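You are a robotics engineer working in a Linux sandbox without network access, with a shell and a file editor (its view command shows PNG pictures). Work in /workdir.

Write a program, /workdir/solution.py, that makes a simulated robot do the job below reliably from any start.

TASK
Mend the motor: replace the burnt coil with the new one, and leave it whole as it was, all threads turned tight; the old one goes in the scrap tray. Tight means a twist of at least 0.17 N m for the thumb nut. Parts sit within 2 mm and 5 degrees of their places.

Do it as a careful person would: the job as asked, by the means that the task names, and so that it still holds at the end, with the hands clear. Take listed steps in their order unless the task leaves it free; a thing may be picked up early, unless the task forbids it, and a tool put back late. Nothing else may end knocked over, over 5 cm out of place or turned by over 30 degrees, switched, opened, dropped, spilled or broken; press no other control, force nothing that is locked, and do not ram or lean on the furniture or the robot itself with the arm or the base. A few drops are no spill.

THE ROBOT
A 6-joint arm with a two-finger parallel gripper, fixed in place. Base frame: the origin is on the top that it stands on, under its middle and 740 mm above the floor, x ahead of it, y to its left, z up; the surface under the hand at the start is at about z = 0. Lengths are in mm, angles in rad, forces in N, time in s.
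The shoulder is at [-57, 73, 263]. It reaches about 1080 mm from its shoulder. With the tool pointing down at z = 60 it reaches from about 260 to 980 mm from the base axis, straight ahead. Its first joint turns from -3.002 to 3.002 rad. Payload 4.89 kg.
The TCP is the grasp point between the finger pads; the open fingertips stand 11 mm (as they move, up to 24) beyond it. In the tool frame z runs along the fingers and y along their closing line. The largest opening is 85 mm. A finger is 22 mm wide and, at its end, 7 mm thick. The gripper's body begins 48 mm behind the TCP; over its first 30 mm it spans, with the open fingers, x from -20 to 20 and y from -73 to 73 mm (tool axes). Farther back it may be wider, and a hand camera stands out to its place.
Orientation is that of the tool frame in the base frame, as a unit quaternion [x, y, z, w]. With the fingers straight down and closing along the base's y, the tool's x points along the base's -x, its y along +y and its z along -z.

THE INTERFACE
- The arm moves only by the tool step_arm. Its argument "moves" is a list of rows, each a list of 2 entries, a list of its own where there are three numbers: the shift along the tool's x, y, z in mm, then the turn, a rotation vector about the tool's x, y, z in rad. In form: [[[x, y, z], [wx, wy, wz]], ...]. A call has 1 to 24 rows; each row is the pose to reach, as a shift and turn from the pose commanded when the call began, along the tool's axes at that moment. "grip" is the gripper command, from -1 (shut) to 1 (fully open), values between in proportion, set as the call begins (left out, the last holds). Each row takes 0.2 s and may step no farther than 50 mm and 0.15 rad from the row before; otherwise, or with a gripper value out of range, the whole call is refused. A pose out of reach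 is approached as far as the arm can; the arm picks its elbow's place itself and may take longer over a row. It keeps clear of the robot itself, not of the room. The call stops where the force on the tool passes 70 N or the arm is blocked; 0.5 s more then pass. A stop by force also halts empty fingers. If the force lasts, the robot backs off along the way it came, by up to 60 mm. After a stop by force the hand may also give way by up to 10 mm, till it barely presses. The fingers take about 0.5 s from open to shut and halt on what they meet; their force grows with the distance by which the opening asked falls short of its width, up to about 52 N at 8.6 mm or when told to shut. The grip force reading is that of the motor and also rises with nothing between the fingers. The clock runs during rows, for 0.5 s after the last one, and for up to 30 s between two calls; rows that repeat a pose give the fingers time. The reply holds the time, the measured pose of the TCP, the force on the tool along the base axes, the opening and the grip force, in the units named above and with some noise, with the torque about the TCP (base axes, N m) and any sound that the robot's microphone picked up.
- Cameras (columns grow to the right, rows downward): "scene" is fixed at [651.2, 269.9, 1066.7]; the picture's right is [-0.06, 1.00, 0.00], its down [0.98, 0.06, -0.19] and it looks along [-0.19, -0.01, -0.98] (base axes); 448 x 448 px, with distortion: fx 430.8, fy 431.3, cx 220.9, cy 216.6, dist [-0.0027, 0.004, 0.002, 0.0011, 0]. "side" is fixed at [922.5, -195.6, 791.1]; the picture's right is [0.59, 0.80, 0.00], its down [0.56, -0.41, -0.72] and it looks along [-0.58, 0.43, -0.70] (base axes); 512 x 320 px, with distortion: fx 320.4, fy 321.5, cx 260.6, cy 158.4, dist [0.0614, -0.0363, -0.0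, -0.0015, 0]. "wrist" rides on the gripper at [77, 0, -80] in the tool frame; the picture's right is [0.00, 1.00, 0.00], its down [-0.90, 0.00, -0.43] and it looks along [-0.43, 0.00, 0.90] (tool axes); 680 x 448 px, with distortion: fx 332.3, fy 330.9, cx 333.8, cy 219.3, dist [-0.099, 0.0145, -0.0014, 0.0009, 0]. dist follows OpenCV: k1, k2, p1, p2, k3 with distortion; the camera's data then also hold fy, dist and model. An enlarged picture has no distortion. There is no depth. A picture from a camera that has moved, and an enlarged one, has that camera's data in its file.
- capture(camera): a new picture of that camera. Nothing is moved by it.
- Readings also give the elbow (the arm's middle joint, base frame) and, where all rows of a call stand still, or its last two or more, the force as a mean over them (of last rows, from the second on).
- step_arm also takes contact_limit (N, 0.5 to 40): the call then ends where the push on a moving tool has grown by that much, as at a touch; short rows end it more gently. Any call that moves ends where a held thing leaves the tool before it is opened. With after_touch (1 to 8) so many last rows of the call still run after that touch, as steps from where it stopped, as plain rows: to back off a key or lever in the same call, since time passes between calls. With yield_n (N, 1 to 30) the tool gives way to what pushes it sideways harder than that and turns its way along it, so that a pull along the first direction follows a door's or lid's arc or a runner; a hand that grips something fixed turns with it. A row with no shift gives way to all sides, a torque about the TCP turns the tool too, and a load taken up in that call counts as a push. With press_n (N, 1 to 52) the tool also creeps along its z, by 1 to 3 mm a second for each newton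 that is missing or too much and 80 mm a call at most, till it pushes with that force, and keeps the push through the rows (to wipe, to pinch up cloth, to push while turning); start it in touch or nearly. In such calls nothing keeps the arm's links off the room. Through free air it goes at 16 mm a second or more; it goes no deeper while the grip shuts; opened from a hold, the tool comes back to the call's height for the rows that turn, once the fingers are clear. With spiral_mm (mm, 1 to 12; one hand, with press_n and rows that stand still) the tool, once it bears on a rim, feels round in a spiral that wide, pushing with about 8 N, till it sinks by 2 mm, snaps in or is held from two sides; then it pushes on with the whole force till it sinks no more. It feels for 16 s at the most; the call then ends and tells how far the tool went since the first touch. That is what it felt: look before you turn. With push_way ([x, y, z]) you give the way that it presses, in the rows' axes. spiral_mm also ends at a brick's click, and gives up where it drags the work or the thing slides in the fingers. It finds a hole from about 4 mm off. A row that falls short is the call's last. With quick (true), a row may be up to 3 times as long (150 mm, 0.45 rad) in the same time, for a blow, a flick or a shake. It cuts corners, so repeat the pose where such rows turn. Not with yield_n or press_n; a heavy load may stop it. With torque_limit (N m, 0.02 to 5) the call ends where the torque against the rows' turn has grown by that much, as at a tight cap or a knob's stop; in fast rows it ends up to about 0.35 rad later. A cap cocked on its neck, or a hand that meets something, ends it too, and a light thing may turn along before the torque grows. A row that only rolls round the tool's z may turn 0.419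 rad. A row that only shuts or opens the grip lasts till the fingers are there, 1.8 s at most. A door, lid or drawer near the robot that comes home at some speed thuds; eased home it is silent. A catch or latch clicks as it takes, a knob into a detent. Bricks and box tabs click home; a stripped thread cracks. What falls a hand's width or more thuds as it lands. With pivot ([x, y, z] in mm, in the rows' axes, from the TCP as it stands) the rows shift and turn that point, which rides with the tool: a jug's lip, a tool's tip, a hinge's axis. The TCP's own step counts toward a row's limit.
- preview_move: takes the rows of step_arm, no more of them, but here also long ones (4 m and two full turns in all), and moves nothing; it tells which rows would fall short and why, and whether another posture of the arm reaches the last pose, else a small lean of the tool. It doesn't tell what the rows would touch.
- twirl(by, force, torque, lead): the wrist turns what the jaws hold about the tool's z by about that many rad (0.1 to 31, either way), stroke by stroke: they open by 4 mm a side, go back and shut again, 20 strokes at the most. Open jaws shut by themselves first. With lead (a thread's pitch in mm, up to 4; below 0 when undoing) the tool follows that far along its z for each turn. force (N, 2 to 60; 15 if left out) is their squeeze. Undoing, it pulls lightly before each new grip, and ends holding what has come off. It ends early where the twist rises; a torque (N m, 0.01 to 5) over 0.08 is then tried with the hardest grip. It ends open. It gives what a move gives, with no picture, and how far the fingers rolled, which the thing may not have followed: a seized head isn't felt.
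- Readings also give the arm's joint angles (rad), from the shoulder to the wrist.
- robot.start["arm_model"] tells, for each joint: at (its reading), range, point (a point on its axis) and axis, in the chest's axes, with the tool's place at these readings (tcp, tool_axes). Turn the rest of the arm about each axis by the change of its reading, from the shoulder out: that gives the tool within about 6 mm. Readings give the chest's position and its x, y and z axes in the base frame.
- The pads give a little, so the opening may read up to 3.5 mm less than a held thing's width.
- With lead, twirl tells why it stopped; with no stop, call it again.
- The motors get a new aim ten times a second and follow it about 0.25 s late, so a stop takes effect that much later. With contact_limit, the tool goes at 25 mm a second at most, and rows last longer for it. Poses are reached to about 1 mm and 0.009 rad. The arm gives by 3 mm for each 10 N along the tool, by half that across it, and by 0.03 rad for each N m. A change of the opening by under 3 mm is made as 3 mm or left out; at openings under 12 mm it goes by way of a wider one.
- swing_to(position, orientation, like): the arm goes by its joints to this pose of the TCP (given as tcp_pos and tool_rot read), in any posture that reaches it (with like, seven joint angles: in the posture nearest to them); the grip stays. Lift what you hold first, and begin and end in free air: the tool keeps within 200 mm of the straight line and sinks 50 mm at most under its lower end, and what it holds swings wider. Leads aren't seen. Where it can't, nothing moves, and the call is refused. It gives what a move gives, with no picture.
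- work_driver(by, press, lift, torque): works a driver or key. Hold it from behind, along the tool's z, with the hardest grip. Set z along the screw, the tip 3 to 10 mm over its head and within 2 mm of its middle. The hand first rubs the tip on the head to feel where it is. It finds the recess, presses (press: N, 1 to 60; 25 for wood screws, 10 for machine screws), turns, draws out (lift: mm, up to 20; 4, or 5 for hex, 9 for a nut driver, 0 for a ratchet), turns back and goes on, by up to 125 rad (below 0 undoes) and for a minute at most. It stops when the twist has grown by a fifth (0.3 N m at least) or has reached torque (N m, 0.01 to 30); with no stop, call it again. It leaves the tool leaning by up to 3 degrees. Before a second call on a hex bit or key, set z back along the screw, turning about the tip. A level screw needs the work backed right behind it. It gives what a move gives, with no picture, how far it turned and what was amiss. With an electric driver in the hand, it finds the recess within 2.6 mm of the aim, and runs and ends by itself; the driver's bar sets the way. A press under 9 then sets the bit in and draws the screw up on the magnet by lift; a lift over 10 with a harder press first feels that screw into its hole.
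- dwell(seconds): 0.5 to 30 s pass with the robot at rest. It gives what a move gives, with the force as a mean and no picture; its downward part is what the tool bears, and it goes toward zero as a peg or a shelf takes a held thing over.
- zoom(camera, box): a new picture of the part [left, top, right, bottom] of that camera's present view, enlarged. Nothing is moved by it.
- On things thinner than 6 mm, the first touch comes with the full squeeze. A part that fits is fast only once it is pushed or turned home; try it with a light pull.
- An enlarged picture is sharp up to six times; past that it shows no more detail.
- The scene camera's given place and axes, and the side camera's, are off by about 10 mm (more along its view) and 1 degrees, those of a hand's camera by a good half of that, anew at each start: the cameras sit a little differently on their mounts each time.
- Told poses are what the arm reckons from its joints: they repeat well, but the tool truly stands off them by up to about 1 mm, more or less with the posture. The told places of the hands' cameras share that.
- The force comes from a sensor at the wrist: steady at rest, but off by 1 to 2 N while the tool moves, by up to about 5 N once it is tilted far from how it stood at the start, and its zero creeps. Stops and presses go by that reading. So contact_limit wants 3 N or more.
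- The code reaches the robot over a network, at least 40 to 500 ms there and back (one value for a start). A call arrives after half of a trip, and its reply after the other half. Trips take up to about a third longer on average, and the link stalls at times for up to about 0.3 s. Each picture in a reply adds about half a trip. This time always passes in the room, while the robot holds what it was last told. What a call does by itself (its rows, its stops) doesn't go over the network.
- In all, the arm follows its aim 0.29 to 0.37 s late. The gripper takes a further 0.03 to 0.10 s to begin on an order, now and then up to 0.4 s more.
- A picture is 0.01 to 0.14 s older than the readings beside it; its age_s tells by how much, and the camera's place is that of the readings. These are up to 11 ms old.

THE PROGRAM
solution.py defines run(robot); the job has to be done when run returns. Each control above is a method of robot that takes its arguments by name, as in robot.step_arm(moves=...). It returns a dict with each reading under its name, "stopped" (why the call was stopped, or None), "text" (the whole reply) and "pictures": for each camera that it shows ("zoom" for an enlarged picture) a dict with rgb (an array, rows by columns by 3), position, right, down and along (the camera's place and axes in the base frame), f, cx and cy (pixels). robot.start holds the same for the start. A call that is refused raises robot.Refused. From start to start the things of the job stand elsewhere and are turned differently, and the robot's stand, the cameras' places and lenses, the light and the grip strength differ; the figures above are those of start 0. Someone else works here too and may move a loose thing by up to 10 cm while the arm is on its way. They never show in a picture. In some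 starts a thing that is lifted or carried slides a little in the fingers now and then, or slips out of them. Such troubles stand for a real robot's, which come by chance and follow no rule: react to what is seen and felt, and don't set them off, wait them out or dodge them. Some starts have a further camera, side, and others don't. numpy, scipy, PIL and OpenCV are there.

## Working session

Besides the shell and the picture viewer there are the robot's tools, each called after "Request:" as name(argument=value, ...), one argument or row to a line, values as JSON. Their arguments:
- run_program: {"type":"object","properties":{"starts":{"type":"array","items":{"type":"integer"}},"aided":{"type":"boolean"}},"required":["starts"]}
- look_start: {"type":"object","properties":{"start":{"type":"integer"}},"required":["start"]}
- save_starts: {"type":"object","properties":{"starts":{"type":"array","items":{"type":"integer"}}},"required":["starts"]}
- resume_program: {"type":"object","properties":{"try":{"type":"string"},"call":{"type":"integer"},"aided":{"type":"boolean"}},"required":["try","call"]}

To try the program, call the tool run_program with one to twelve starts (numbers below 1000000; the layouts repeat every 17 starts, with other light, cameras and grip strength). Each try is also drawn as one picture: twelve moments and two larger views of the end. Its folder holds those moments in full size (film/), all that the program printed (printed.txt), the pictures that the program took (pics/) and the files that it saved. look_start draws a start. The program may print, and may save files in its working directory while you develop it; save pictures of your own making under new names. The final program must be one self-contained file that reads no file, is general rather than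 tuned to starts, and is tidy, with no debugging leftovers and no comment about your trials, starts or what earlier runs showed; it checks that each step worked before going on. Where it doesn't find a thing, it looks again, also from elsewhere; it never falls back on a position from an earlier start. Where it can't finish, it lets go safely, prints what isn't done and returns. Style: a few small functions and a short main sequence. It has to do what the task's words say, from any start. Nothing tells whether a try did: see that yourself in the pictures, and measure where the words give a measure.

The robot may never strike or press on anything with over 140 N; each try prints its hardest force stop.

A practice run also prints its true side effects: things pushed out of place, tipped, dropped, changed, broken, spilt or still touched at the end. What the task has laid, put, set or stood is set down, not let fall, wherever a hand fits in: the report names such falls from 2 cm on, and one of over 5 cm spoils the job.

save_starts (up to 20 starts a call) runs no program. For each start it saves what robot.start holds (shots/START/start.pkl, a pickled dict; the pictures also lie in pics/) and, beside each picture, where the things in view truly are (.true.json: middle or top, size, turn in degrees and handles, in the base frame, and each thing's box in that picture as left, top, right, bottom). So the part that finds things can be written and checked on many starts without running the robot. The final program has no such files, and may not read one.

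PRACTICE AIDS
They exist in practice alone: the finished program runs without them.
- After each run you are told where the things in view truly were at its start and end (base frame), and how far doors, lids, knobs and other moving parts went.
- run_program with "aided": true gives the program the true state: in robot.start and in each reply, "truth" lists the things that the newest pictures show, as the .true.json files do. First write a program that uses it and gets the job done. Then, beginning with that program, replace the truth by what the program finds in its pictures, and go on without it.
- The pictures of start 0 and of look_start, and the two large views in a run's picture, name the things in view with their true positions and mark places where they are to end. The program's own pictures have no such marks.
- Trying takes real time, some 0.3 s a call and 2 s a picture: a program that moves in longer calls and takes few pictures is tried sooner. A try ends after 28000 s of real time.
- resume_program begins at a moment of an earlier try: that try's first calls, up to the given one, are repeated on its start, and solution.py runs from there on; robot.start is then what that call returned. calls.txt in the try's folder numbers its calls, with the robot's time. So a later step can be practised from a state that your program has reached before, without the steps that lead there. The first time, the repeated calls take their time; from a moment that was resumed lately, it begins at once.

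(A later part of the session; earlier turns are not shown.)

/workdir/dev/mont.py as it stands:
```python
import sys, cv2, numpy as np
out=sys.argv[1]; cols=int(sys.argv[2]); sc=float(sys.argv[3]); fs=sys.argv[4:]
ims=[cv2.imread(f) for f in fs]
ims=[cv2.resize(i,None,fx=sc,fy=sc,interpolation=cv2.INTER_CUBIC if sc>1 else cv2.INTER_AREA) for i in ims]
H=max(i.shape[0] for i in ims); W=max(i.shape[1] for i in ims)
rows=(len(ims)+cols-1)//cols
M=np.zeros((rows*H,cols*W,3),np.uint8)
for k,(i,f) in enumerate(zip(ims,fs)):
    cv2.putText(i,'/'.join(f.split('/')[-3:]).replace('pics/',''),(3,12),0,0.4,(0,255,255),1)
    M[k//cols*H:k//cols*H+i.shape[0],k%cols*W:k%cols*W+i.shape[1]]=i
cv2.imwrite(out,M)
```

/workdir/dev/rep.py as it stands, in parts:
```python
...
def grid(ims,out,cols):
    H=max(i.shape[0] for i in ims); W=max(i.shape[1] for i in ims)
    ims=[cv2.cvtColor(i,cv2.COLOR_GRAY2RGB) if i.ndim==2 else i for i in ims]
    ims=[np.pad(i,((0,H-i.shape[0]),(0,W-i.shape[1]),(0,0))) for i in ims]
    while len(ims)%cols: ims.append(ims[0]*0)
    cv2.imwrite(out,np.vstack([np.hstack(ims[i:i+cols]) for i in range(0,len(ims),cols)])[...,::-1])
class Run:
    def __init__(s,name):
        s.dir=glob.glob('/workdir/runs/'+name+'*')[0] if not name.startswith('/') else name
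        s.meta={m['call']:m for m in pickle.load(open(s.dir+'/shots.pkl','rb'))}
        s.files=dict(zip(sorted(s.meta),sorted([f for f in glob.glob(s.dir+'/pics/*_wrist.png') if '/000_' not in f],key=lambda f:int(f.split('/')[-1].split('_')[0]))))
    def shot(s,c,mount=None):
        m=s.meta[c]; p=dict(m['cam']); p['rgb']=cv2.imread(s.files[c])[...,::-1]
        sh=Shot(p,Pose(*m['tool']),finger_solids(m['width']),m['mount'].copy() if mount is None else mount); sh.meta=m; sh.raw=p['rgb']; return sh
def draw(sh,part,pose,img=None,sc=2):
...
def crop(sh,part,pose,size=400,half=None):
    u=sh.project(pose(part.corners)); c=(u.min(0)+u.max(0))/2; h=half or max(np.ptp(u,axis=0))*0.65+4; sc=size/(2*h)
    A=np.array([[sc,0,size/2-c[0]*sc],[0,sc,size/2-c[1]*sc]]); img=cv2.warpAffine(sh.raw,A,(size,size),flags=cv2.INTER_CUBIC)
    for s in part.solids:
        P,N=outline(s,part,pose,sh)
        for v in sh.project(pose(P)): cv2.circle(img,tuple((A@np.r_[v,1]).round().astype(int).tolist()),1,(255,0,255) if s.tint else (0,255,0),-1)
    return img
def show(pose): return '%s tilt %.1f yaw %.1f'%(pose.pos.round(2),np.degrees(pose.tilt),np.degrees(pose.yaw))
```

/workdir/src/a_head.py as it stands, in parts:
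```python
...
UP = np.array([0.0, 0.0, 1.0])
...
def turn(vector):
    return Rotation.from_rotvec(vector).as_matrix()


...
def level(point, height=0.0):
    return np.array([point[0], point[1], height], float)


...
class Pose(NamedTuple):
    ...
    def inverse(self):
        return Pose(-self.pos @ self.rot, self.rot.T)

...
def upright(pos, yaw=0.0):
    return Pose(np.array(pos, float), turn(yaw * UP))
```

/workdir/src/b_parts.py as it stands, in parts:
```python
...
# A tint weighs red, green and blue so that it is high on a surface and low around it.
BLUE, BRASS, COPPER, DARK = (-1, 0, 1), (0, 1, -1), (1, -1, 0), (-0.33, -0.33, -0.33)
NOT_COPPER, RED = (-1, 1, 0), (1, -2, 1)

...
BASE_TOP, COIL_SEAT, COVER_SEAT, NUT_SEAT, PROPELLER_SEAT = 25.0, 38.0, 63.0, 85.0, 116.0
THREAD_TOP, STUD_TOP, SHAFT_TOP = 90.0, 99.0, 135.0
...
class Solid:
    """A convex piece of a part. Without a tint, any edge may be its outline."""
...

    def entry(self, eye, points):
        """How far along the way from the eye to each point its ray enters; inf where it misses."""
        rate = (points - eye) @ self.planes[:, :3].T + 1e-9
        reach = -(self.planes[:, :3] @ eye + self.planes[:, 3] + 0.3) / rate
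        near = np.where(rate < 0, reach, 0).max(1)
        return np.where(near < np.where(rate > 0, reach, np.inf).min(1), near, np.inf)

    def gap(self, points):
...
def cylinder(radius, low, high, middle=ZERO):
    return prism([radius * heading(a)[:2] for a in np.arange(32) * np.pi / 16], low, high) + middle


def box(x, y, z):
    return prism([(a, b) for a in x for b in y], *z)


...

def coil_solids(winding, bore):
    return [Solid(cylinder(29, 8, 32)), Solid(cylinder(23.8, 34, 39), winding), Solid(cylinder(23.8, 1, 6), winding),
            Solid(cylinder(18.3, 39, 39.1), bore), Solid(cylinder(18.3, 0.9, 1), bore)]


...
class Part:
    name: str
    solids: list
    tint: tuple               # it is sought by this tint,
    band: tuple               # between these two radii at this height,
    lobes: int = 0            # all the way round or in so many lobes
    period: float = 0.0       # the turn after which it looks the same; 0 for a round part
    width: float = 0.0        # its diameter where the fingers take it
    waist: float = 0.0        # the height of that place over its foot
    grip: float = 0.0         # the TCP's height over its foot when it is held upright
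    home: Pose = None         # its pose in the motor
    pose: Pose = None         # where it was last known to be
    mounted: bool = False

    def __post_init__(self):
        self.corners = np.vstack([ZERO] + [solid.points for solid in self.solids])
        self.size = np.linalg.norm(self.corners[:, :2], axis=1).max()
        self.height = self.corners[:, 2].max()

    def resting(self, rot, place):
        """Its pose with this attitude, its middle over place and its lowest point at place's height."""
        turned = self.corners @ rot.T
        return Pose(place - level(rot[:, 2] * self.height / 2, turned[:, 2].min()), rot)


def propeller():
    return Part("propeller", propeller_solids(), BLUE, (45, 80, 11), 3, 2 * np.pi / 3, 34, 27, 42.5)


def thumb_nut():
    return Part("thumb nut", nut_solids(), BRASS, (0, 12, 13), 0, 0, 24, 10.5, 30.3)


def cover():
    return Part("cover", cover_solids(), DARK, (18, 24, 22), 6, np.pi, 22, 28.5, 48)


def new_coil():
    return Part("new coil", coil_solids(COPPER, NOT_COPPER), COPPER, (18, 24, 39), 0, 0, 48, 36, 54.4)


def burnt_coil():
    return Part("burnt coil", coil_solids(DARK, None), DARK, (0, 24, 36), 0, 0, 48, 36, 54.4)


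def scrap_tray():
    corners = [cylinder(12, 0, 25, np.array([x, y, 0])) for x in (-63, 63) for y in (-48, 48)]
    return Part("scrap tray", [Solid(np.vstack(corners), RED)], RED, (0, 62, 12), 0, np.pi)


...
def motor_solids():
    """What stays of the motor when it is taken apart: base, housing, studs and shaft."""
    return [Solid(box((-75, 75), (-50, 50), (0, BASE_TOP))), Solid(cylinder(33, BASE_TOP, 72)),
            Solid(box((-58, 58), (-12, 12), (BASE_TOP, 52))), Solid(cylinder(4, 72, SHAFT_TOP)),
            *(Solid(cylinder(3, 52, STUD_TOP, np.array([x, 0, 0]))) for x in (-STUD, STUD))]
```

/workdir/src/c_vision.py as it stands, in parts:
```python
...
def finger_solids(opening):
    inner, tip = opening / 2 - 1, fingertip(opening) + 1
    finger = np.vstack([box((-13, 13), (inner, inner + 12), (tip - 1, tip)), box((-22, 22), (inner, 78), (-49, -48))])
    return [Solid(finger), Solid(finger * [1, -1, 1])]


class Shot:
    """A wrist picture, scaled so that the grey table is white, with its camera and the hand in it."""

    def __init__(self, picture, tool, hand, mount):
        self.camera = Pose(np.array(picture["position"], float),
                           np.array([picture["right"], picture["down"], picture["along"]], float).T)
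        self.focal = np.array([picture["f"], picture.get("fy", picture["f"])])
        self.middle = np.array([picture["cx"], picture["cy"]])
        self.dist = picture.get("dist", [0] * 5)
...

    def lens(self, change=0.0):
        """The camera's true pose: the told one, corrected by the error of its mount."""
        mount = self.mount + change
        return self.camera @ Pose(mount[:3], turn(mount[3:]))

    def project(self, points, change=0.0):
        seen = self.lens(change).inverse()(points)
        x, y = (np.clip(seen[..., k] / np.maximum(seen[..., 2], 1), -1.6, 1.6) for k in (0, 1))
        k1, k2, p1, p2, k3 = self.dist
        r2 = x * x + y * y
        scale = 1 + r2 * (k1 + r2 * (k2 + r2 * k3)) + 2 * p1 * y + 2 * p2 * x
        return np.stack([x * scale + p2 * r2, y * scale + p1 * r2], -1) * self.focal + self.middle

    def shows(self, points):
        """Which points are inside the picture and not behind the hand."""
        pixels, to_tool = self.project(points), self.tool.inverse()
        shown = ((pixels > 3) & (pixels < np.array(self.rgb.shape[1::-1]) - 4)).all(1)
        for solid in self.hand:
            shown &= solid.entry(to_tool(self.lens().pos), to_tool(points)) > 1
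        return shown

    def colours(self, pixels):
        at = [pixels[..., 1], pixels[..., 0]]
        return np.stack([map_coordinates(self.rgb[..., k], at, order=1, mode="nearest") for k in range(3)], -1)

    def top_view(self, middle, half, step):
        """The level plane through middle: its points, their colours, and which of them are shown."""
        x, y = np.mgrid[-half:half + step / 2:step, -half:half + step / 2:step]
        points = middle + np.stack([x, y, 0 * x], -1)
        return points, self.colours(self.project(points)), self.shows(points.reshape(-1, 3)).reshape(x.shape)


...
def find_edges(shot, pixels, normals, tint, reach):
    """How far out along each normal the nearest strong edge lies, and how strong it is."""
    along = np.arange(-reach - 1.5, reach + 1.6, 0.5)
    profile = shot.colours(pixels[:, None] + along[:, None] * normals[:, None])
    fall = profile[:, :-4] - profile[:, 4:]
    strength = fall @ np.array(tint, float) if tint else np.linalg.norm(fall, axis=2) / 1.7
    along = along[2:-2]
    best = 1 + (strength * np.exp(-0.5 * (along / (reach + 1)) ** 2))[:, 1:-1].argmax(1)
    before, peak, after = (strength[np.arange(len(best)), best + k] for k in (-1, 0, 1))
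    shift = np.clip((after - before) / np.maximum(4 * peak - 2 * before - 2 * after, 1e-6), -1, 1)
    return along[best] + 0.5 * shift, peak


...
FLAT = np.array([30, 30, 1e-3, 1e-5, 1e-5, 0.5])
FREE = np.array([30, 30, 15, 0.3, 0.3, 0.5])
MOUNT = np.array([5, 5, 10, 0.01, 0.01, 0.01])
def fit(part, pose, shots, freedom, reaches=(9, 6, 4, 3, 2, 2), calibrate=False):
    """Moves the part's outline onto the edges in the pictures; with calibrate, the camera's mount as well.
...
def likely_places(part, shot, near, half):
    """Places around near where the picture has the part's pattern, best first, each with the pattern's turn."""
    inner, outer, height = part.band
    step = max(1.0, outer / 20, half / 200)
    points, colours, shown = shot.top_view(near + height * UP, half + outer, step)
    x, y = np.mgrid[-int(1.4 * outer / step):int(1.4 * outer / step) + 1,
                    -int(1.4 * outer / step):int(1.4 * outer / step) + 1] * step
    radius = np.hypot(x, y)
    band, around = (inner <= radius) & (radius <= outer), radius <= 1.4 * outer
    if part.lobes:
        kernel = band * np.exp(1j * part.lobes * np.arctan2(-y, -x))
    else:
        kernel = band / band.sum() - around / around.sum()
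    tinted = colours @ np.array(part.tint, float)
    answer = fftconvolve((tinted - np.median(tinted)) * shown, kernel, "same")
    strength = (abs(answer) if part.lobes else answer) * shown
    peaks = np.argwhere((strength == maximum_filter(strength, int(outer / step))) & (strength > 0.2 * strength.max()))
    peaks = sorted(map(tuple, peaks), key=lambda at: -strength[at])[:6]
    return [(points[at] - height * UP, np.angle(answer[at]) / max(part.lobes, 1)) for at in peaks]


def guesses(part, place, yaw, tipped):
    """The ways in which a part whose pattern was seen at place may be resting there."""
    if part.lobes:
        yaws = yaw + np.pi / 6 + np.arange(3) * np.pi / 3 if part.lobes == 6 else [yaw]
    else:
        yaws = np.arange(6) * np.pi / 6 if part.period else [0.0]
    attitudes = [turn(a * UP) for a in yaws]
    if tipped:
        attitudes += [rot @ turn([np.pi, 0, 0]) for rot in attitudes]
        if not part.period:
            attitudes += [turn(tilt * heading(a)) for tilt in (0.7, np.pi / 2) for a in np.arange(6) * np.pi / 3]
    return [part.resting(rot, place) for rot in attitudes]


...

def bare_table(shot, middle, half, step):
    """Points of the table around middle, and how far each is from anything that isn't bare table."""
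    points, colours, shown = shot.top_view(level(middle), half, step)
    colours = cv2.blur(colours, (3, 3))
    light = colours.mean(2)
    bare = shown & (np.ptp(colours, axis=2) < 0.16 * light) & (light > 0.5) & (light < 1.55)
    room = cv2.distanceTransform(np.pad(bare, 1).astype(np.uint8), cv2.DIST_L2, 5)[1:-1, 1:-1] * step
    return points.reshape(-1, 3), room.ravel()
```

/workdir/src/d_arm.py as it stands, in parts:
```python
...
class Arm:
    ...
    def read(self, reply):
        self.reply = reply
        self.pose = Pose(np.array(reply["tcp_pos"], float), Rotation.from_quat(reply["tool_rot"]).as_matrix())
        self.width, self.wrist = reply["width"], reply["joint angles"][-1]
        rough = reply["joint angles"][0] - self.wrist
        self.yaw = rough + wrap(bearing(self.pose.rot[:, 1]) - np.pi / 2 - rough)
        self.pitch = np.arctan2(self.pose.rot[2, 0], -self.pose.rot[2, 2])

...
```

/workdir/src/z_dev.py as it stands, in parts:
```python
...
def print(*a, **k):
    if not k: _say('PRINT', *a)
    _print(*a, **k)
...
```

```bash
cd /workdir && grep -h 'examine thumb' runs/021*/log.txt | grep -v 'nut None' | cut -c1-250; cat > dev/t2.py <<'EOF'
from rep import *
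nut=thumb_nut()
def truths(sh,name): return [t for t in sh.meta['truth'] if name in t['name']]
R=Run('022_start0'); ims=[]
print(truths(R.shot(267),'nut'))
for c,p in ((265,(341,326,0)),(267,(341,326,0)),(320,(280,331,0)),(322,(280,331,0))):
    sh=R.shot(c); pose=upright(p); pose=fit(nut,pose,[sh],FLAT)[0]; ims.append(crop(sh,nut,pose,300)); 
    ims.append(crop(sh,Part('x',[Solid(cylinder(12.3,0,16))],BRASS,(0,0,0)),pose,300)*0+cv2.resize(sh.raw[tuple(slice(int(v)-24,int(v)+24) for v in sh.project(pose(8*UP))[::-1])],(300,300),interpolation=cv2.INTER_CUBIC))
grid(ims,'/workdir/v/a.png',4)
EOF
cd dev && python3 t2.py
```

```text
 318.3 #171  examine thumb nut [558.68 -10.64  15.89] tilt 168.7 yaw -3.5 TRUE 
 340.6 #186  examine thumb nut [561.17 -26.43  17.71] tilt 170.1 yaw 14.5 TRUE [440.0, 325.0, 8.0] tilt 0 yaw -159.0 z [0.0, 16.0] | [561.0, -26.0, 8.0] tilt 180 yaw -26.0 z [0.0, 16.0]
 362.3 #201  examine thumb nut [545.33 -11.38  -0.3 ] tilt 9.9 yaw 0.8 TRUE 
 375.5 #214  examine thumb nut [542.62 -12.17  17.22] tilt 170.2 yaw -7.7 TRUE 
 396.1 #229  examine thumb nut [500.39   0.56  19.37] tilt 174.2 yaw 0.7 TRUE 
 414.9 #242  examine thumb nut [500.35   0.47  18.45] tilt 174.7 yaw 6.7 TRUE 
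[{'name': 'thumb nut', 'centre': [341.0, 326.0, 8.0], 'size': [25.0, 25.0, 16.0], 'yaw': -158.0, 'tilt': 0, 'foot_top_z': [0.0, 16.0]}, {'name': 'thumb nut', 'centre': [280.0, 331.0, 8.0], 'size': [25.0, 25.0, 16.0], 'yaw': -159.0, 'tilt': 0, 'foot_top_z': [0.0, 16.0]}]
```

View /workdir/v/a.png

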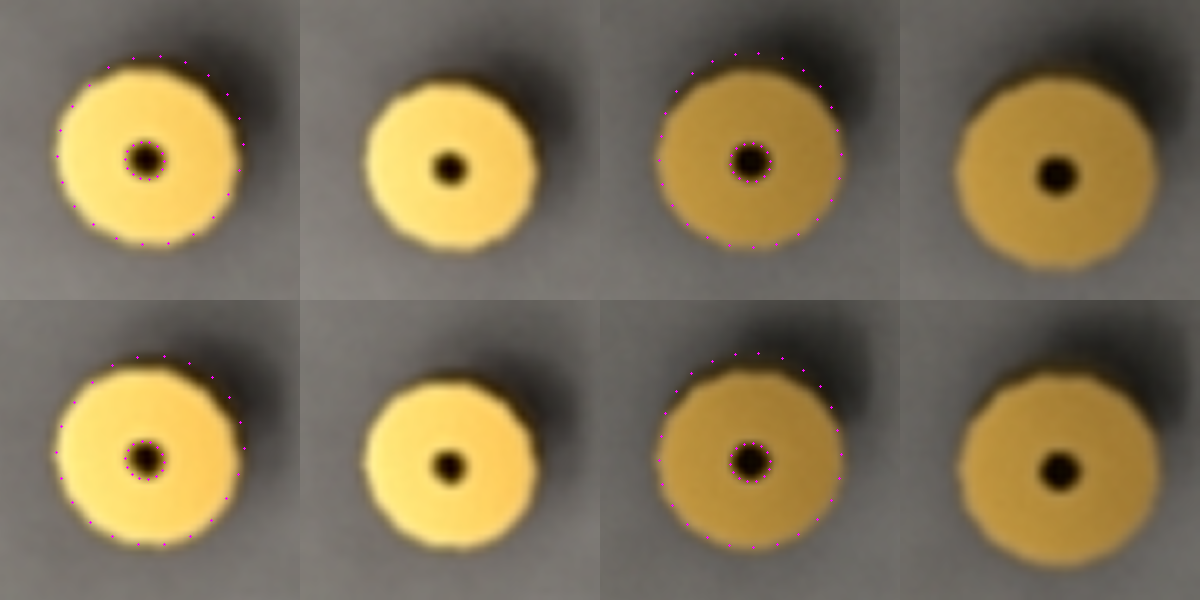

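```bash
cd /workdir && ls runs/*/pics/*zoom*.json | awk -F/ '{print $2}' | uniq -c | head; f=$(ls runs/*/pics/*zoom*.json | grep -v true | tail -1); echo $f; cat $f; echo; python3 -c "
import cv2,sys; print(cv2.imread('${f%.json}.png').shape)"; grep -n "zoom" dev/*.py | head -12 | cut -c1-220; cat > dev/t2.py <<'EOF'
from rep import *
ims=[]
coil=burnt_coil(); tray=scrap_tray()
R=Run('022_start0')
for c in (180,182):
    sh=R.shot(c); pose,s=fit(coil,upright((699,189,4)),[sh],FLAT); print(show(pose),s); ims.append(crop(sh,coil,pose,400))
sh=R.shot(164); ims.append(crop(sh,coil,upright((300.2,200.9,38)),400))
R=Run('022_start1')
print(sorted(R.meta))
c=[c for c in R.meta if 176<c<186]
for k in c[:3]:
    sh=R.shot(k); pose,s=fit(tray,upright((782,161,0),0.23),[sh],FLAT); print(k,show(pose),s); ims.append(crop(sh,tray,pose,400))
grid(ims,'/workdir/v/a.png',3)
EOF
cd dev && python3 t2.py; awk '$1>=352 && $1<=400' ../runs/022_start1/log.txt | cut -c1-200
```

```text
      5 002_start1
     13 003_start1
      4 004_start10
      1 005_start10
      4 007_start10
      1 008_start10
      2 009_start10
runs/009_start10/pics/181_zoom.json
{"position": [422.2, 150.1, 280.5], "right": [0.0043, 1.0, 0.001], "down": [0.9028, -0.0043, 0.43], "along": [0.43, -0.001, -0.9028], "f": 780.3, "cx": 342.5, "cy": 299.7, "age_s": 0.027}
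(449, 680, 3)
dev/base.py:56:def zoom_at(a, P, half):
dev/base.py:61:    return a.r.zoom(camera='wrist', box=box)
dev/ex1.py:14:    r = robot.zoom(camera='scene', box=[100,0,320,150]); print(r['text']); print({k:v for k,v in r['pictures']['zoom'].items() if k!='rgb'}, r['pictures']['zoom']['rgb'].shape)
dev/ex1.py:18:    robot.zoom(camera='wrist', box=[230,120,440,330])
dev/ex1.py:29:        robot.zoom(camera='wrist', box=[220,130,440,310])
dev/ex2.py:5:        robot.zoom(camera='scene', box=box)
dev/ex2.py:11:        zoom_at(a, C, 40)
dev/ex2.py:16:    zoom_at(a, C, 40)
dev/ex3.py:15:        zoom_at(a, M+[0,0,z], 45)
dev/ex3.py:16:    zoom_at(a, M+[46,0,90], 20)
dev/ex3.py:22:    zoom_at(a, M+[0,0,110], 55)
dev/ex4.py:21:    zoom_at(a, M+[0,0,100], 60)
[700.24 188.3    4.  ] tilt 0.0 yaw -1.7 0.5228426395939086
[700.62 188.01   4.  ] tilt 0.0 yaw 7.9 0.502127659574468
[2, 4, 7, 9, 13, 25, 27, 29, 32, 34, 73, 86, 125, 138, 143, 155, 157, 159, 164, 168, 176, 178, 180, 182, 185, 188, 190, 196, 198, 200, 202, 205, 208, 210, 212, 214, 216, 218, 220, 222, 226]
178 [781.67 161.03  -0.  ] tilt 0.0 yaw 13.1 1.0
180 [782.01 161.1    0.  ] tilt 0.0 yaw 13.1 1.0
182 [782.1  161.73   0.  ] tilt 0.0 yaw 13.1 1.0
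 352.9 #163    step 1 {'grip': -1.0} [399.9, 199.5, 92.3] j6 0.188 F [0.2, -0.2, 1.5] Tz 0.01 w 48.1  
 352.9 #164  hold burnt coil seen (array([-0.86,  0.1 , 54.92]), array([ 0.04, -1.43,  0.46])) sc 0.52 model [-0.08  0.07 54.3 ] world [400.09 199.46  38.  ] tilt 0.0 yaw -0.1 TRUE [400.0, 199.0, 58.0
 357.9 #165    step 18 {} [399.7, 199.7, 194.4] j6 0.188 F [1.0, -0.3, -3.3] Tz 0.0 w 48.1  
 359.2 #166    step 2 {} [399.7, 199.8, 197.2] j6 0.188 F [0.6, 0.1, -3.5] Tz 0.0 w 48.1  
 362.3 #167    step 11 {} [782.3, 161.6, 196.7] j6 0.035 F [0.1, -0.3, -2.7] Tz 0.0 w 48.1  
 362.3 #168   sight scrap tray [168] [764.13 172.44  -0.05] tilt 0.0 yaw 103.1 0.52
 364.5 #169    step 4 {} [781.9, 162.0, 112.4] j6 0.033 F [0.6, 0.3, -2.5] Tz 0.01 w 48.1  
 367.5 #170    step 10 {'contact_limit': 6} [782.2, 162.0, 67.6] j6 0.033 F [0.6, -0.1, -3.1] Tz 0.01 w 48.1  
 369.8 #171    step 16 {'contact_limit': 4} [781.8, 162.1, 61.1] j6 0.033 F [1.2, -0.2, -1.5] Tz 0.02 w 48.1 stopped in row 8: the force on the tool changed by as much as was aske 
 371.1 #172    step 1 {'grip': 0.55} [781.8, 162.2, 61.0] j6 0.033 F [0.5, -0.1, 0.7] Tz 0.02 w 66.3  
 373.1 #173    step 5 {} [781.9, 162.2, 105.6] j6 0.042 F [-0.1, -0.3, 0.1] Tz 0.0 w 66.3  
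 374.6 #174    step 3 {} [781.8, 161.2, 185.0] j6 0.042 F [0.5, 0.1, -0.4] Tz 0.0 w 66.3  
 376.1 #175    step 3 {'grip': 1.0} [781.6, 220.9, 235.4] j6 0.122 F [0.5, -0.9, 0.1] Tz 0.0 w 85.1  
 378.1 #177    step 3 {'grip': 1.0} [782.2, 160.4, 184.7] j6 0.038 F [0.6, -0.5, 0.5] Tz 0.01 w 85.1  
 378.1 #178   sight scrap tray [176, 178] [740.41 151.34  -0.67] tilt 0.0 yaw 13.0 0.38; [837.03 173.77  -0.57] tilt 0.0 yaw 13.1 0.28
 378.1 #178  examine scrap tray None TRUE [782.0, 161.0, 13.0] tilt 0 yaw 13.0 z [0.0, 25.0]
 380.6 #179    step 5 {'grip': 1.0} [782.4, 160.8, 319.6] j6 0.038 F [1.0, -0.6, -0.4] Tz -0.01 w 85.1  
 380.6 #180   sight scrap tray [180] [800.07 150.25   0.02] tilt 0.0 yaw 103.1 0.43; [735.7 150.3   0.6] tilt 0.0 yaw 13.1 0.33
 384.8 #181    step 14 {'grip': 1.0} [782.4, 161.0, 319.9] j6 -1.534 F [0.4, 0.0, 0.5] Tz 0.0 w 85.1  
 384.8 #182   sight scrap tray [182] [725.61 148.59  -0.53] tilt 0.0 yaw 13.3 0.32; [840.47 175.57  -1.01] tilt 0.0 yaw 13.1 0.32
 388.9 #183    step 13 {'grip': 1.0} [782.5, 161.1, 319.5] j6 0.101 F [0.4, -0.1, 0.1] Tz 0.01 w 85.1  
 392.4 #184    step 13 {'grip': 1.0} [781.9, 161.1, 319.8] j6 1.611 F [1.3, 0.0, -0.1] Tz 0.0 w 85.1  
 392.4 #185   sight scrap tray [185] [724.62 147.28  -1.55] tilt 0.0 yaw 13.1 0.32; [841.19 174.62  -1.1 ] tilt 0.0 yaw 13.2 0.30
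 396.4 #186    step 13 {'grip': 1.0} [635.1, 139.4, 361.9] j6 -0.054 F [1.3, 0.0, 0.0] Tz 0.01 w 85.1  
 399.9 #187    step 13 {'grip': 1.0} [499.6, 119.9, 399.9] j6 -1.606 F [0.7, 0.0, -0.3] Tz -0.01 w 85.1  
 399.9 #188   sight scrap tray [188] [761.16 156.72   1.9 ] tilt 0.0 yaw 13.1 0.40; [811.36 168.53   2.01] tilt 0.0 yaw 13.3 0.38; [417.35 177.97   0.21] tilt 0.0 yaw 90.8 0.18
```

View /workdir/v/a.png

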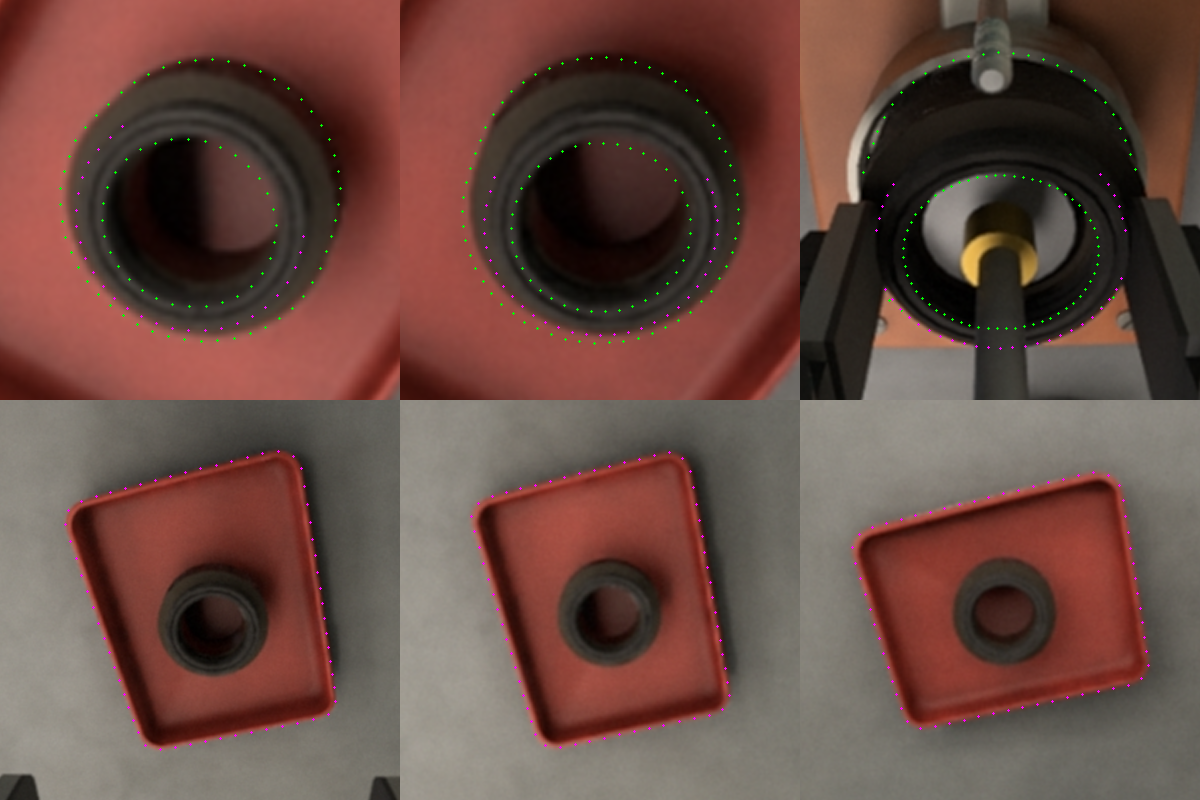

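```bash
cd /workdir && cp -r src src_v1 && sed -n 56,62p dev/base.py && python3 - <<'EOF'
import re
def sub(path, old, new, count=1):
    s=open(path).read(); assert old in s, (path, old[:60]); open(path,'w').write(s.replace(old,new,count))
p='src/b_parts.py'
sub(p,'''BLUE, BRASS, COPPER, DARK = (-1, 0, 1), (0, 1, -1), (1, -1, 0), (-0.33, -0.33, -0.33)
NOT_COPPER, RED = (-1, 1, 0), (1, -2, 1)''','''BLUE, BRASS, COPPER, NOT_COPPER, RED = (-1, 0, 1), (-0.6, 1.6, -1), (1, -1, 0), (-1, 1, 0), (1, -2, 1)
DARK = (-0.33, -0.33, -0.33)''')
sub(p,'''    def entry(self, eye, points):
        """How far along the way from the eye to each point its ray enters; inf where it misses."""
        rate = (points - eye) @ self.planes[:, :3].T + 1e-9
        reach = -(self.planes[:, :3] @ eye + self.planes[:, 3] + 0.3) / rate
        near = np.where(rate < 0, reach, 0).max(1)
        return np.where(near < np.where(rate > 0, reach, np.inf).min(1), near, np.inf)
''','''    def entry(self, eye, points):
        """How far along the way from the eye to each point its ray enters; inf where it misses."""
        rate = (points - eye) @ self.planes[:, :3].T + 1e-9
        reach = -(self.planes[:, :3] @ eye + self.planes[:, 3] + 0.3) / rate
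        near = np.where(rate < 0, reach, 0).max(-1)
        return np.where(near < np.where(rate > 0, reach, np.inf).min(-1), near, np.inf)
''')
sub(p,'''def coil_solids(winding, bore):
    return [Solid(cylinder(29, 8, 32)), Solid(cylinder(23.8, 34, 39), winding), Solid(cylinder(23.8, 1, 6), winding),
            Solid(cylinder(18.3, 39, 39.1), bore), Solid(cylinder(18.3, 0.9, 1), bore)]
''','''def coil_solids(core, winding):
    return [Solid(cylinder(28.5, 8, 32), core), Solid(cylinder(23.8, 34, 39), winding), Solid(cylinder(23.8, 1, 6), winding)]
''')
sub(p,'''    grip: float = 0.0         # the TCP's height over its foot when it is held upright
''','''    grip: float = 0.0         # the TCP's height over its foot when it is held upright
    tilts: tuple = (0.0,)     # the tilts at which it rests on a level top
''')
sub(p,'''3, 2 * np.pi / 3, 34, 27, 42.5)''','''3, 2 * np.pi / 3, 34, 27, 42.5, (0, np.pi))''')
sub(p,'''0, 0, 24, 10.5, 30.3)''','''0, 0, 24, 10.5, 30.3, (0, np.pi, np.pi / 2, 0.71))''')
sub(p,'''6, np.pi, 22, 28.5, 48)''','''6, np.pi, 22, 28.5, 48, (0, np.pi))''')
sub(p,'''    return Part("new coil", coil_solids(COPPER, NOT_COPPER), COPPER, (18, 24, 39), 0, 0, 48, 36, 54.4)''',
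'''    bore = [Solid(cylinder(18.3, low, low + 0.1), NOT_COPPER) for low in (0.9, 39)]
    return Part("new coil", coil_solids(None, COPPER) + bore, COPPER, (18, 24, 39), 0, 0, 48, 36, 54.4, (0, np.pi / 2))''')
sub(p,'''coil_solids(DARK, None), DARK, (0, 24, 36), 0, 0, 48, 36, 54.4)''','''coil_solids(DARK, DARK), DARK, (0, 27, 32), 0, 0, 48, 36, 54.4, (0, np.pi / 2))''')
sub(p,'''RED, (0, 62, 12), 0, np.pi)''','''RED, (30, 66, 12), 0, np.pi)''')
sub(p,'''    """What stays of the motor when it is taken apart: base, housing, studs and shaft."""
    return [Solid(box((-75, 75), (-50, 50), (0, BASE_TOP))), Solid(cylinder(33, BASE_TOP, 72)),
            Solid(box((-58, 58), (-12, 12), (BASE_TOP, 52))), Solid(cylinder(4, 72, SHAFT_TOP)),
''','''    """What stays of the motor when it is taken apart: base, housing, rotor, shaft and studs."""
    return [Solid(box((-75, 75), (-50, 50), (0, BASE_TOP))), Solid(cylinder(33, BASE_TOP, 52)),
            Solid(box((-58, 58), (-12, 12), (BASE_TOP, 52))), Solid(cylinder(16, 52, 72)),
            Solid(cylinder(4, 72, SHAFT_TOP)),
''')
EOF
python3 - <<'EOF'
import pickle,glob
for m in pickle.load(open('/workdir/runs/022_start0/shots.pkl','rb')):
    for t in m['truth']:
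        k=t['name']
        globals().setdefault('seen',{}).setdefault(k,t)
for k,t in seen.items(): print(t)
EOF
```

```text
def zoom_at(a, P, half):
    uv, d = wrist_px(a, P)
    h = max(38, 332*half/d); w = h*680/448
    box = [uv[0]-w, uv[1]-h, uv[0]+w, uv[1]+h]
    box = [int(max(0,box[0])), int(max(0,box[1])), int(min(680,box[2])), int(min(448,box[3]))]
    return a.r.zoom(camera='wrist', box=box)

{'name': 'new coil', 'centre': [461.0, 218.0, 20.0], 'size': [58.0, 58.0, 40.0], 'yaw': 20.0, 'tilt': 0, 'foot_top_z': [0.0, 40.0]}
{'name': 'motor cover', 'centre': [300.0, 200.0, 81.0], 'size': [116.0, 66.0, 35.0], 'yaw': 0.0, 'tilt': 0, 'foot_top_z': [63.0, 98.0]}
{'name': 'thumb nut', 'centre': [254.0, 200.0, 93.0], 'size': [25.0, 25.0, 16.0], 'yaw': 0.0, 'tilt': 0, 'foot_top_z': [85.0, 101.0]}
{'name': 'fan propeller', 'centre': [299.0, 214.0, 134.0], 'size': [161.0, 149.0, 36.0], 'yaw': 0.0, 'tilt': 0, 'foot_top_z': [116.0, 152.0]}
{'name': 'burnt coil', 'centre': [300.0, 200.0, 58.0], 'size': [58.0, 58.0, 40.0], 'yaw': 0.0, 'tilt': 0, 'foot_top_z': [38.0, 78.0]}
{'name': 'motor scrap', 'top': [699.0, 188.0, 4.0], 'size': [144.0, 114.0], 'yaw': -34.0}
{'name': 'rotor stand', 'centre': [490.0, 310.0, 8.0], 'size': [50.0, 50.0, 16.0], 'yaw': 0.0, 'tilt': 0, 'foot_top_z': [0.0, 16.0]}
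{'name': 'scrap tray', 'centre': [699.0, 188.0, 13.0], 'size': [150.0, 120.0, 25.0], 'yaw': -34.0, 'tilt': 0, 'foot_top_z': [0.0, 25.0]}
{'name': 'fan motor leaflet', 'centre': [252.0, 496.0, 133.0], 'size': [420.0, 193.0, 265.0], 'yaw': -10.0, 'tilt': 0, 'foot_top_z': [0.0, 265.0]}
{'name': 'pivot block', 'centre': [160.0, -120.0, 15.0], 'size': [54.0, 54.0, 30.0], 'yaw': -14.0, 'tilt': 0, 'foot_top_z': [0.0, 30.0]}
{'name': 'washer rest', 'centre': [660.0, -40.0, 7.0], 'size': [60.0, 40.0, 14.0], 'yaw': -9.0, 'tilt': 0, 'foot_top_z': [0.0, 14.0]}
{'name': 'motor rotor', 'centre': [300.0, 200.0, 86.0], 'size': [32.0, 32.0, 98.0], 'yaw': 0.0, 'tilt': 0, 'foot_top_z': [37.0, 135.0]}
```

```bash
cd /workdir && ls runs/003_start1/pics | grep zoom.png | tr '\n' ' '; python3 dev/mont.py v/a.png 3 0.62 $(ls runs/003_start1/pics/*zoom.png | tail -9)
```

```text
001_zoom.png 002_zoom.png 003_zoom.png 004_zoom.png 005_zoom.png 006_zoom.png 007_zoom.png 008_zoom.png 012_zoom.png 017_zoom.png 022_zoom.png 029_zoom.png 034_zoom.png 
```

View /workdir/v/a.png

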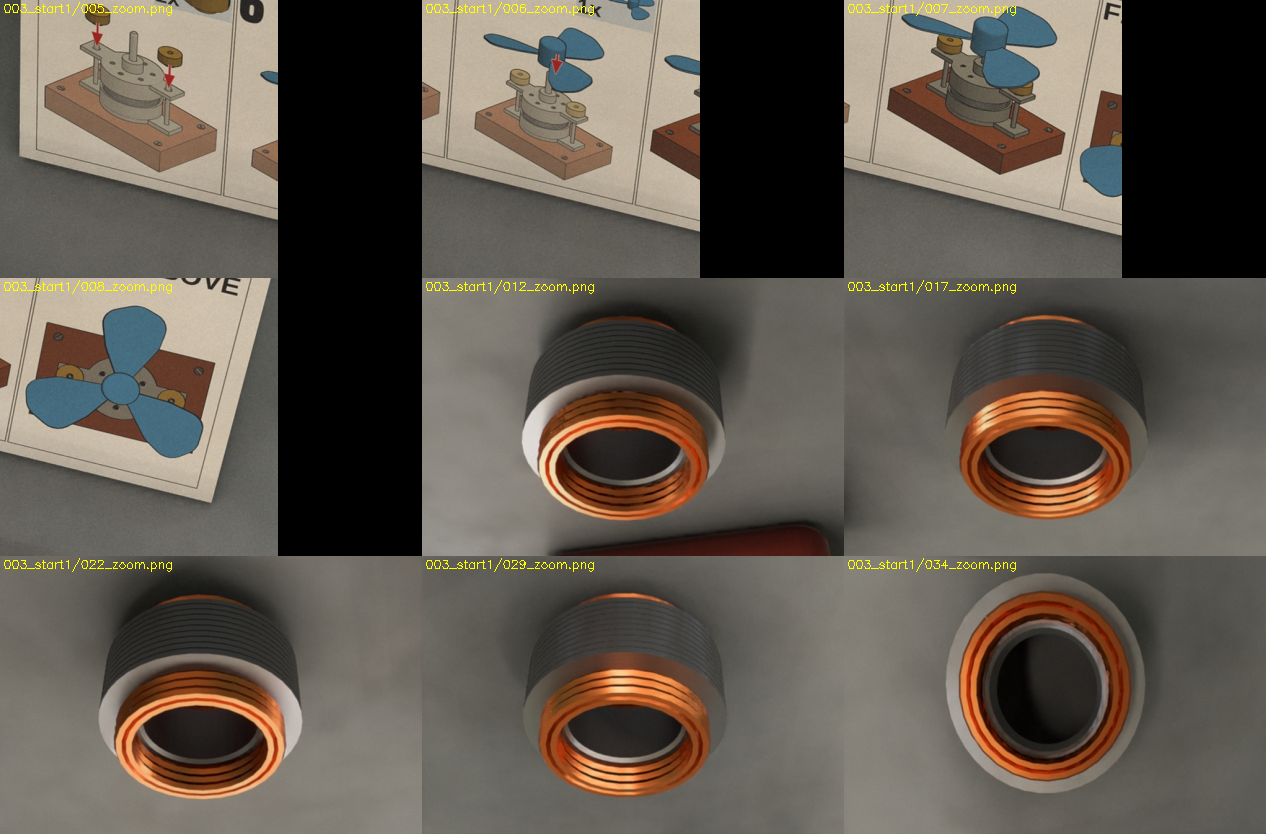

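```bash
cd /workdir && sed -i 's/cylinder(28.5, 8, 32)/cylinder(29, 8, 32)/' src/b_parts.py && python3 - <<'EOF'
def sub(path, old, new, count=1):
    s=open(path).read(); assert old in s, (path, old[:60]); open(path,'w').write(s.replace(old,new,count))
p='src/c_vision.py'
s=open(p).read()
a=s.index('class Shot:'); b=s.index('    def lens(self')
s=s[:a]+'''def camera_pose(picture):
    return Pose(np.array(picture["position"], float),
                np.array([picture["right"], picture["down"], picture["along"]], float).T)


def tinted(colours, tint):
    """How much of a tint these colours have. A hue counts the same in light and in shade."""
    amount = colours @ np.array(tint, float)
    return amount if tint == DARK else amount / (colours.mean(-1) + 0.2)


class Shot:
    """A wrist picture, scaled so that the grey table is white.
    Its screens are the things known to block the view, each a pose and its solids."""

    def __init__(self, picture, mount, screens):
        self.camera, self.mount = camera_pose(picture), mount
        self.focal = np.array([picture["f"], picture.get("fy", picture["f"])])
        self.middle = np.array([picture["cx"], picture["cy"]])
        self.dist = np.array(picture.get("dist") or [0] * 5, float)
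        rgb = picture["rgb"].astype(np.float32)
        high, low = rgb.max(2), rgb.min(2)
        grey = (high - low < 0.25 * high) & (high > 55)
        self.rgb = rgb / (np.median(rgb[grey], 0) if grey.any() else np.float32(128))
        self.depth = self.depth_of(screens)

    def depth_of(self, screens):
        """For every other pixel, how far along the view the nearest screen is."""
        pixels = np.moveaxis(np.mgrid[:self.rgb.shape[1]:2, :self.rgb.shape[0]:2], 0, -1)
        flat = cv2.undistortPoints(((pixels - self.middle) / self.focal).reshape(-1, 1, 2), np.eye(3), self.dist)
        rays = self.lens()(np.c_[flat[:, 0], np.ones(len(flat))]).reshape(*pixels.shape[:2], 3)
        depth = np.full(pixels.shape[:2], np.inf)
        for pose, solids in screens:
            for solid in solids:
                corners = np.maximum(self.project(pose(solid.points)) / 2, 0).astype(int)
                patch = tuple(map(slice, corners.min(0), corners.max(0) + 2))
                entry = solid.entry(pose.inverse()(self.lens().pos), pose.inverse()(rays[patch]))
                depth[patch] = np.minimum(depth[patch], entry)
        return depth

'''+s[b:]
open(p,'w').write(s)
sub(p,'''        """Which points are inside the picture and not behind the hand."""
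        pixels, to_tool = self.project(points), self.tool.inverse()
        shown = ((pixels > 3) & (pixels < np.array(self.rgb.shape[1::-1]) - 4)).all(1)
        for solid in self.hand:
            shown &= solid.entry(to_tool(self.lens().pos), to_tool(points)) > 1
        return shown
''','''        """Which points are inside the picture and not behind a screen."""
        cells = np.rint(self.project(points) / 2).astype(int)
        inner = np.clip(cells, 2, np.array(self.depth.shape) - 3)
        in_front = self.lens().inverse()(points)[..., 2] < self.depth[inner[..., 0], inner[..., 1]] + 3
        return (cells == inner).all(-1) & in_front
''')
sub(p,'''self.shows(points.reshape(-1, 3)).reshape(x.shape)''','''self.shows(points)''')
sub(p,'''    fall = profile[:, :-4] - profile[:, 4:]
    strength = fall @ np.array(tint, float) if tint else np.linalg.norm(fall, axis=2) / 1.7
''','''    if tint:
        strength = tinted(profile[:, :-4], tint) - tinted(profile[:, 4:], tint)
    else:
        strength = np.linalg.norm(profile[:, :-4] - profile[:, 4:], axis=2) / 1.7
''')
sub(p,'''FREE = np.array([30, 30, 15, 0.3, 0.3, 0.5])''','''RAISED = np.array([30, 30, 5, 1e-5, 1e-5, 0.5])
FREE = np.array([30, 30, 15, 0.3, 0.3, 0.5])''')
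sub(p,'''    tinted = colours @ np.array(part.tint, float)
    answer = fftconvolve((tinted - np.median(tinted)) * shown, kernel, "same")''','''    amount = tinted(colours, part.tint)
    answer = fftconvolve((amount - np.median(amount)) * shown, kernel, "same")''')
s=open(p).read()
a=s.index('def guesses('); b=s.index('def bare_table')
s=s[:a]+'''def guesses(part, place, yaw):
    """The ways in which a part whose pattern was seen at place may be resting there."""
    if part.lobes:
        yaws = yaw + np.pi / 6 + np.arange(3) * np.pi / 3 if part.lobes == 6 else [yaw]
    else:
        yaws = np.arange(6) * np.pi / 6 if part.period else [0.0]
    for tilt in part.tilts:
        for angle in np.arange(8) * np.pi / 4 if np.sin(tilt) > 0.1 else yaws:
            yield part.resting(turn(angle * UP) @ turn([tilt, 0, 0]), place)


def sightings(part, shots, near, half, count=6):
    """The poses around near at which the pictures may show the part, with their scores, best first."""
    found = [max((fit(part, guess, shots, RAISED) for guess in guesses(part, place, yaw)), key=lambda f: f[1])
             for place, yaw in likely_places(part, shots[-1], near, half)[:count]]
    return sorted(found, key=lambda f: -f[1])


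'''+s[b:]
open(p,'w').write(s)
EOF
python3 - <<'EOF'
s=open('/workdir/dev/rep.py').read()
s=s.replace("""glob.glob(s.dir+'/pics/*_wrist.png') if""","""glob.glob(s.dir+'/pics/*_wrist.png')+glob.glob(s.dir+'/pics/*_zoom.png') if""")
s=s.replace("""    def shot(s,c,mount=None):""","""    def shot(s,c,mount=None,screens=None):""")
s=s.replace("""sh=Shot(p,Pose(*m['tool']),finger_solids(m['width']),m['mount'].copy() if mount is None else mount); sh.meta=m""","""scr=[(Pose(*m['tool']),finger_solids(m['width']))]+(screens if screens is not None else [(Pose(*q),SOLIDS[n]) for q,n in m.get('screens',[])])
        sh=Shot(p,m['mount'].copy() if mount is None else mount,scr); sh.tool=Pose(*m['tool']); sh.meta=m""")
s=s.replace("class Run:","SOLIDS={p.name:p.solids for p in (propeller(),thumb_nut(),cover(),new_coil(),burnt_coil(),scrap_tray())}; SOLIDS['motor']=motor_solids()\nclass Run:")
open('/workdir/dev/rep.py','w').write(s)
EOF
cat > dev/t2.py <<'EOF'
from rep import *
nut=thumb_nut()
R=Run('022_start0')
def allfits(part,shots,near):
    pl=likely_places(part,shots[-1],near,25)[0]
    out={}
    for g in guesses(part,*pl):
        p,s=fit(part,g,shots,RAISED); k=round(np.degrees(p.tilt))
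        if s>=out.get(k,(0,0))[1]: out[k]=(p,s)
    print('  ',' ; '.join('%d: %s %.2f'%(k,p(part.height/2*UP).round(1),s) for k,(p,s) in out.items()))
    p,s=max(out.values(),key=lambda f:f[1]); p2,s2=fit(part,p,shots,FREE); print('   free',show(p2),round(s2,2))
for cs,p in (((265,267),(341,326,0)),((320,322),(280,331,0))):
    t=time.time(); shots=[R.shot(c) for c in cs]; print(cs,time.time()-t); allfits(nut,shots,np.array(p,float))
allfits(new_coil(),[R.shot(c) for c in (188,190)],np.array((461,218,0.)))
allfits(burnt_coil(),[R.shot(c) for c in (180,182)],np.array((699,189,4.)))
allfits(cover(),[R.shot(c) for c in (218,220)],np.array((540,120,0.)))
allfits(propeller(),[R.shot(c) for c in (558,560)],np.array((385,21,0.)))
R=Run('022_start1')
allfits(scrap_tray(),[R.shot(c) for c in (176,178)],np.array((782,161,0.)))
R=Run('021')
for cs,p in (((169,171),(558,-10,0)),((184,186),(561,-26,0)),((199,201),(545,-11,0)),((212,214),(542,-12,0)),((227,229),(500,0,0))):
    print(cs); allfits(nut,[R.shot(c) for c in cs],np.array(p,float))
scr=[(upright((400.2,199.9,0)),SOLIDS['motor']),(upright((400.2,199.9,63)),SOLIDS['cover']),(upright((440,325,0)),SOLIDS['thumb nut'])]
for c in sorted(R.meta):
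    m=R.meta[c]
    if 130<c<172 and m['tool'][0][2]>300:
        sh=R.shot(c,screens=scr); t=time.time()
        f=sightings(nut,[sh],level(m['tool'][0]),300)
        print(c,m['tool'][0].round(),round(time.time()-t,1),' ; '.join('%s %d %.2f'%(p.pos.round(),np.degrees(p.tilt),s) for p,s in f))
EOF
cd dev; python3 t2.py
```

```text
Traceback (most recent call last):
  File "/workdir/dev/t2.py", line 13, in <module>
    t=time.time(); shots=[R.shot(c) for c in cs]; print(cs,time.time()-t); allfits(nut,shots,np.array(p,float))
                          ~~~~~~^^^
  File "/workdir/dev/rep.py", line 19, in shot
    sh=Shot(p,m['mount'].copy() if mount is None else mount,scr); sh.tool=Pose(*m['tool']); sh.meta=m; sh.raw=p['rgb']; return sh
  File "<string>", line 259, in __init__
ValueError: The truth value of an array with more than one element is ambiguous. Use a.any() or a.all()
```

```bash
cd /workdir && sed -i 's/np.array(picture.get("dist") or \[0\] \* 5, float)/np.array(picture.get("dist", [0] * 5), float)/' src/c_vision.py && cd dev && python3 t2.py
```

```text
(265, 267) 0.16887140274047852
   0: [341.2 326.3   8.4] 0.97 ; 180: [341.5 326.2  12.2] 0.74 ; 90: [337.7 328.7  13.3] 0.58 ; 41: [343.  326.   10.6] 0.71
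   free [341.96 326.74   1.43] tilt 5.1 yaw -5.1 0.99
(320, 322) 0.13620996475219727
   0: [280.6 331.4   9.2] 0.99 ; 180: [281.1 331.3  12.4] 0.70 ; 90: [277.3 334.1  13.5] 0.56 ; 41: [282.4 331.1  10.7] 0.70
   free [281.25 331.91   2.26] tilt 5.2 yaw -10.1 1.0
   0: [461.3 219.4  14.9] 0.76 ; 90: [461.  214.3  27.4] 0.30
   free [462.46 216.5   -4.18] tilt 5.2 yaw 15.7 0.81
   0: [699.7 189.4  21.6] 0.87 ; 90: [701.  187.6  26.6] 0.47
   free [700.27 189.15   2.39] tilt 2.1 yaw 6.1 0.87
   0: [540.3 120.9  17.8] 0.93 ; 180: [540.6 120.8  23.1] 0.68
   free [540.29 120.95   0.29] tilt 0.2 yaw 0.1 0.93
   0: [384.7  21.5  21. ] 0.80 ; 180: [384.7  21.3   7.6] 0.50
   free [384.73  21.44   2.73] tilt 0.7 yaw -29.8 0.82
   0: [781.4 161.4  11.1] 0.97
   free [781.24 161.53  -0.99] tilt 0.8 yaw 13.2 0.96
(169, 171)
   0: [558.9  -9.6   4.9] 0.93 ; 180: [558.8  -9.9   7.2] 0.89 ; 90: [560.3  -7.9   8.8] 0.71 ; 41: [556.6  -9.7   4.6] 0.75
   free [558.55  -8.95  -2.89] tilt 3.4 yaw -9.2 0.91
(184, 186)
   0: [561.3 -26.8   8.1] 0.89 ; 180: [561.6 -27.   10.7] 0.88 ; 90: [563.6 -26.8  12.9] 0.65 ; 41: [562.1 -28.3   7.7] 0.67
   free [560.92 -26.11  -0.53] tilt 4.8 yaw -23.1 0.96
(199, 201)
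   0: [542.7 -12.3   8.9] 0.88 ; 180: [543.2 -12.1  11.7] 0.88 ; 90: [545.4 -12.   13.6] 0.68 ; 41: [541.  -10.8   8.6] 0.70
   free [542.67 -10.98   1.24] tilt 6.0 yaw -10.9 0.88
(212, 214)
   0: [542.9 -12.3   8. ] 0.89 ; 180: [543.3 -12.3  11. ] 0.86 ; 90: [544.7 -13.9  13.2] 0.70 ; 41: [540.1 -12.2  10. ] 0.66
   free [542.88 -11.49  -0.63] tilt 4.4 yaw -19.1 0.89
(227, 229)
   0: [500.5   0.4   9.4] 0.69 ; 180: [500.6   0.3  10.5] 0.73 ; 90: [502.6  -0.5   9.6] 0.37 ; 41: [500.5   2.3   4. ] 0.49
   free [500.59   0.11  19.87] tilt 176.3 yaw -4.7 0.73
133 [431.  50. 340.] 1.7 [558. -10.   1.] 0 1.00 ; [442. 316.   3.] 40 0.78 ; [682. 215.  12.] 90 0.48 ; [678. 214.  12.] 90 0.41 ; [661. 201.   4.] 40 0.39 ; [649. 217.   4.] 40 0.39
139 [447. 200. 320.] 1.8 [441. 325.  -1.] 0 1.00 ; [559. -11.  16.] 179 0.93 ; [485. 489.  16.] 179 0.52 ; [707. 233.   4.] 40 0.39 ; [636. 217.   4.] 40 0.36 ; [674. 226.   4.] 40 0.29
149 [447. 200. 320.] 1.7 [438. 335.   3.] 40 0.84 ; [685. 218.  12.] 90 0.35 ; [643. 224.  12.] 89 0.33 ; [655. 211.  12.] 90 0.33 ; [708. 221.  12.] 90 0.33 ; [734. 242.  13.] 89 0.33
160 [447. 200. 320.] 1.7 [441. 325.  -0.] 0 1.00 ; [558. -10.  16.] 179 0.93 ; [698.  86.  12.] 89 0.31 ; [740.  94.  12.] 89 0.31 ; [664.  79.  12.] 89 0.31 ; [684.  83.  12.] 89 0.28
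167 [500. 120. 400.] 1.7 [442. 325.  -1.] 0 1.00 ; [559.  -9.   2.] 0 0.97 ; [650. 211.  12.] 89 0.38 ; [773. 178.  12.] 89 0.30 ; [769. 198.  12.] 89 0.29 ; [771. 187.  12.] 89 0.29
```

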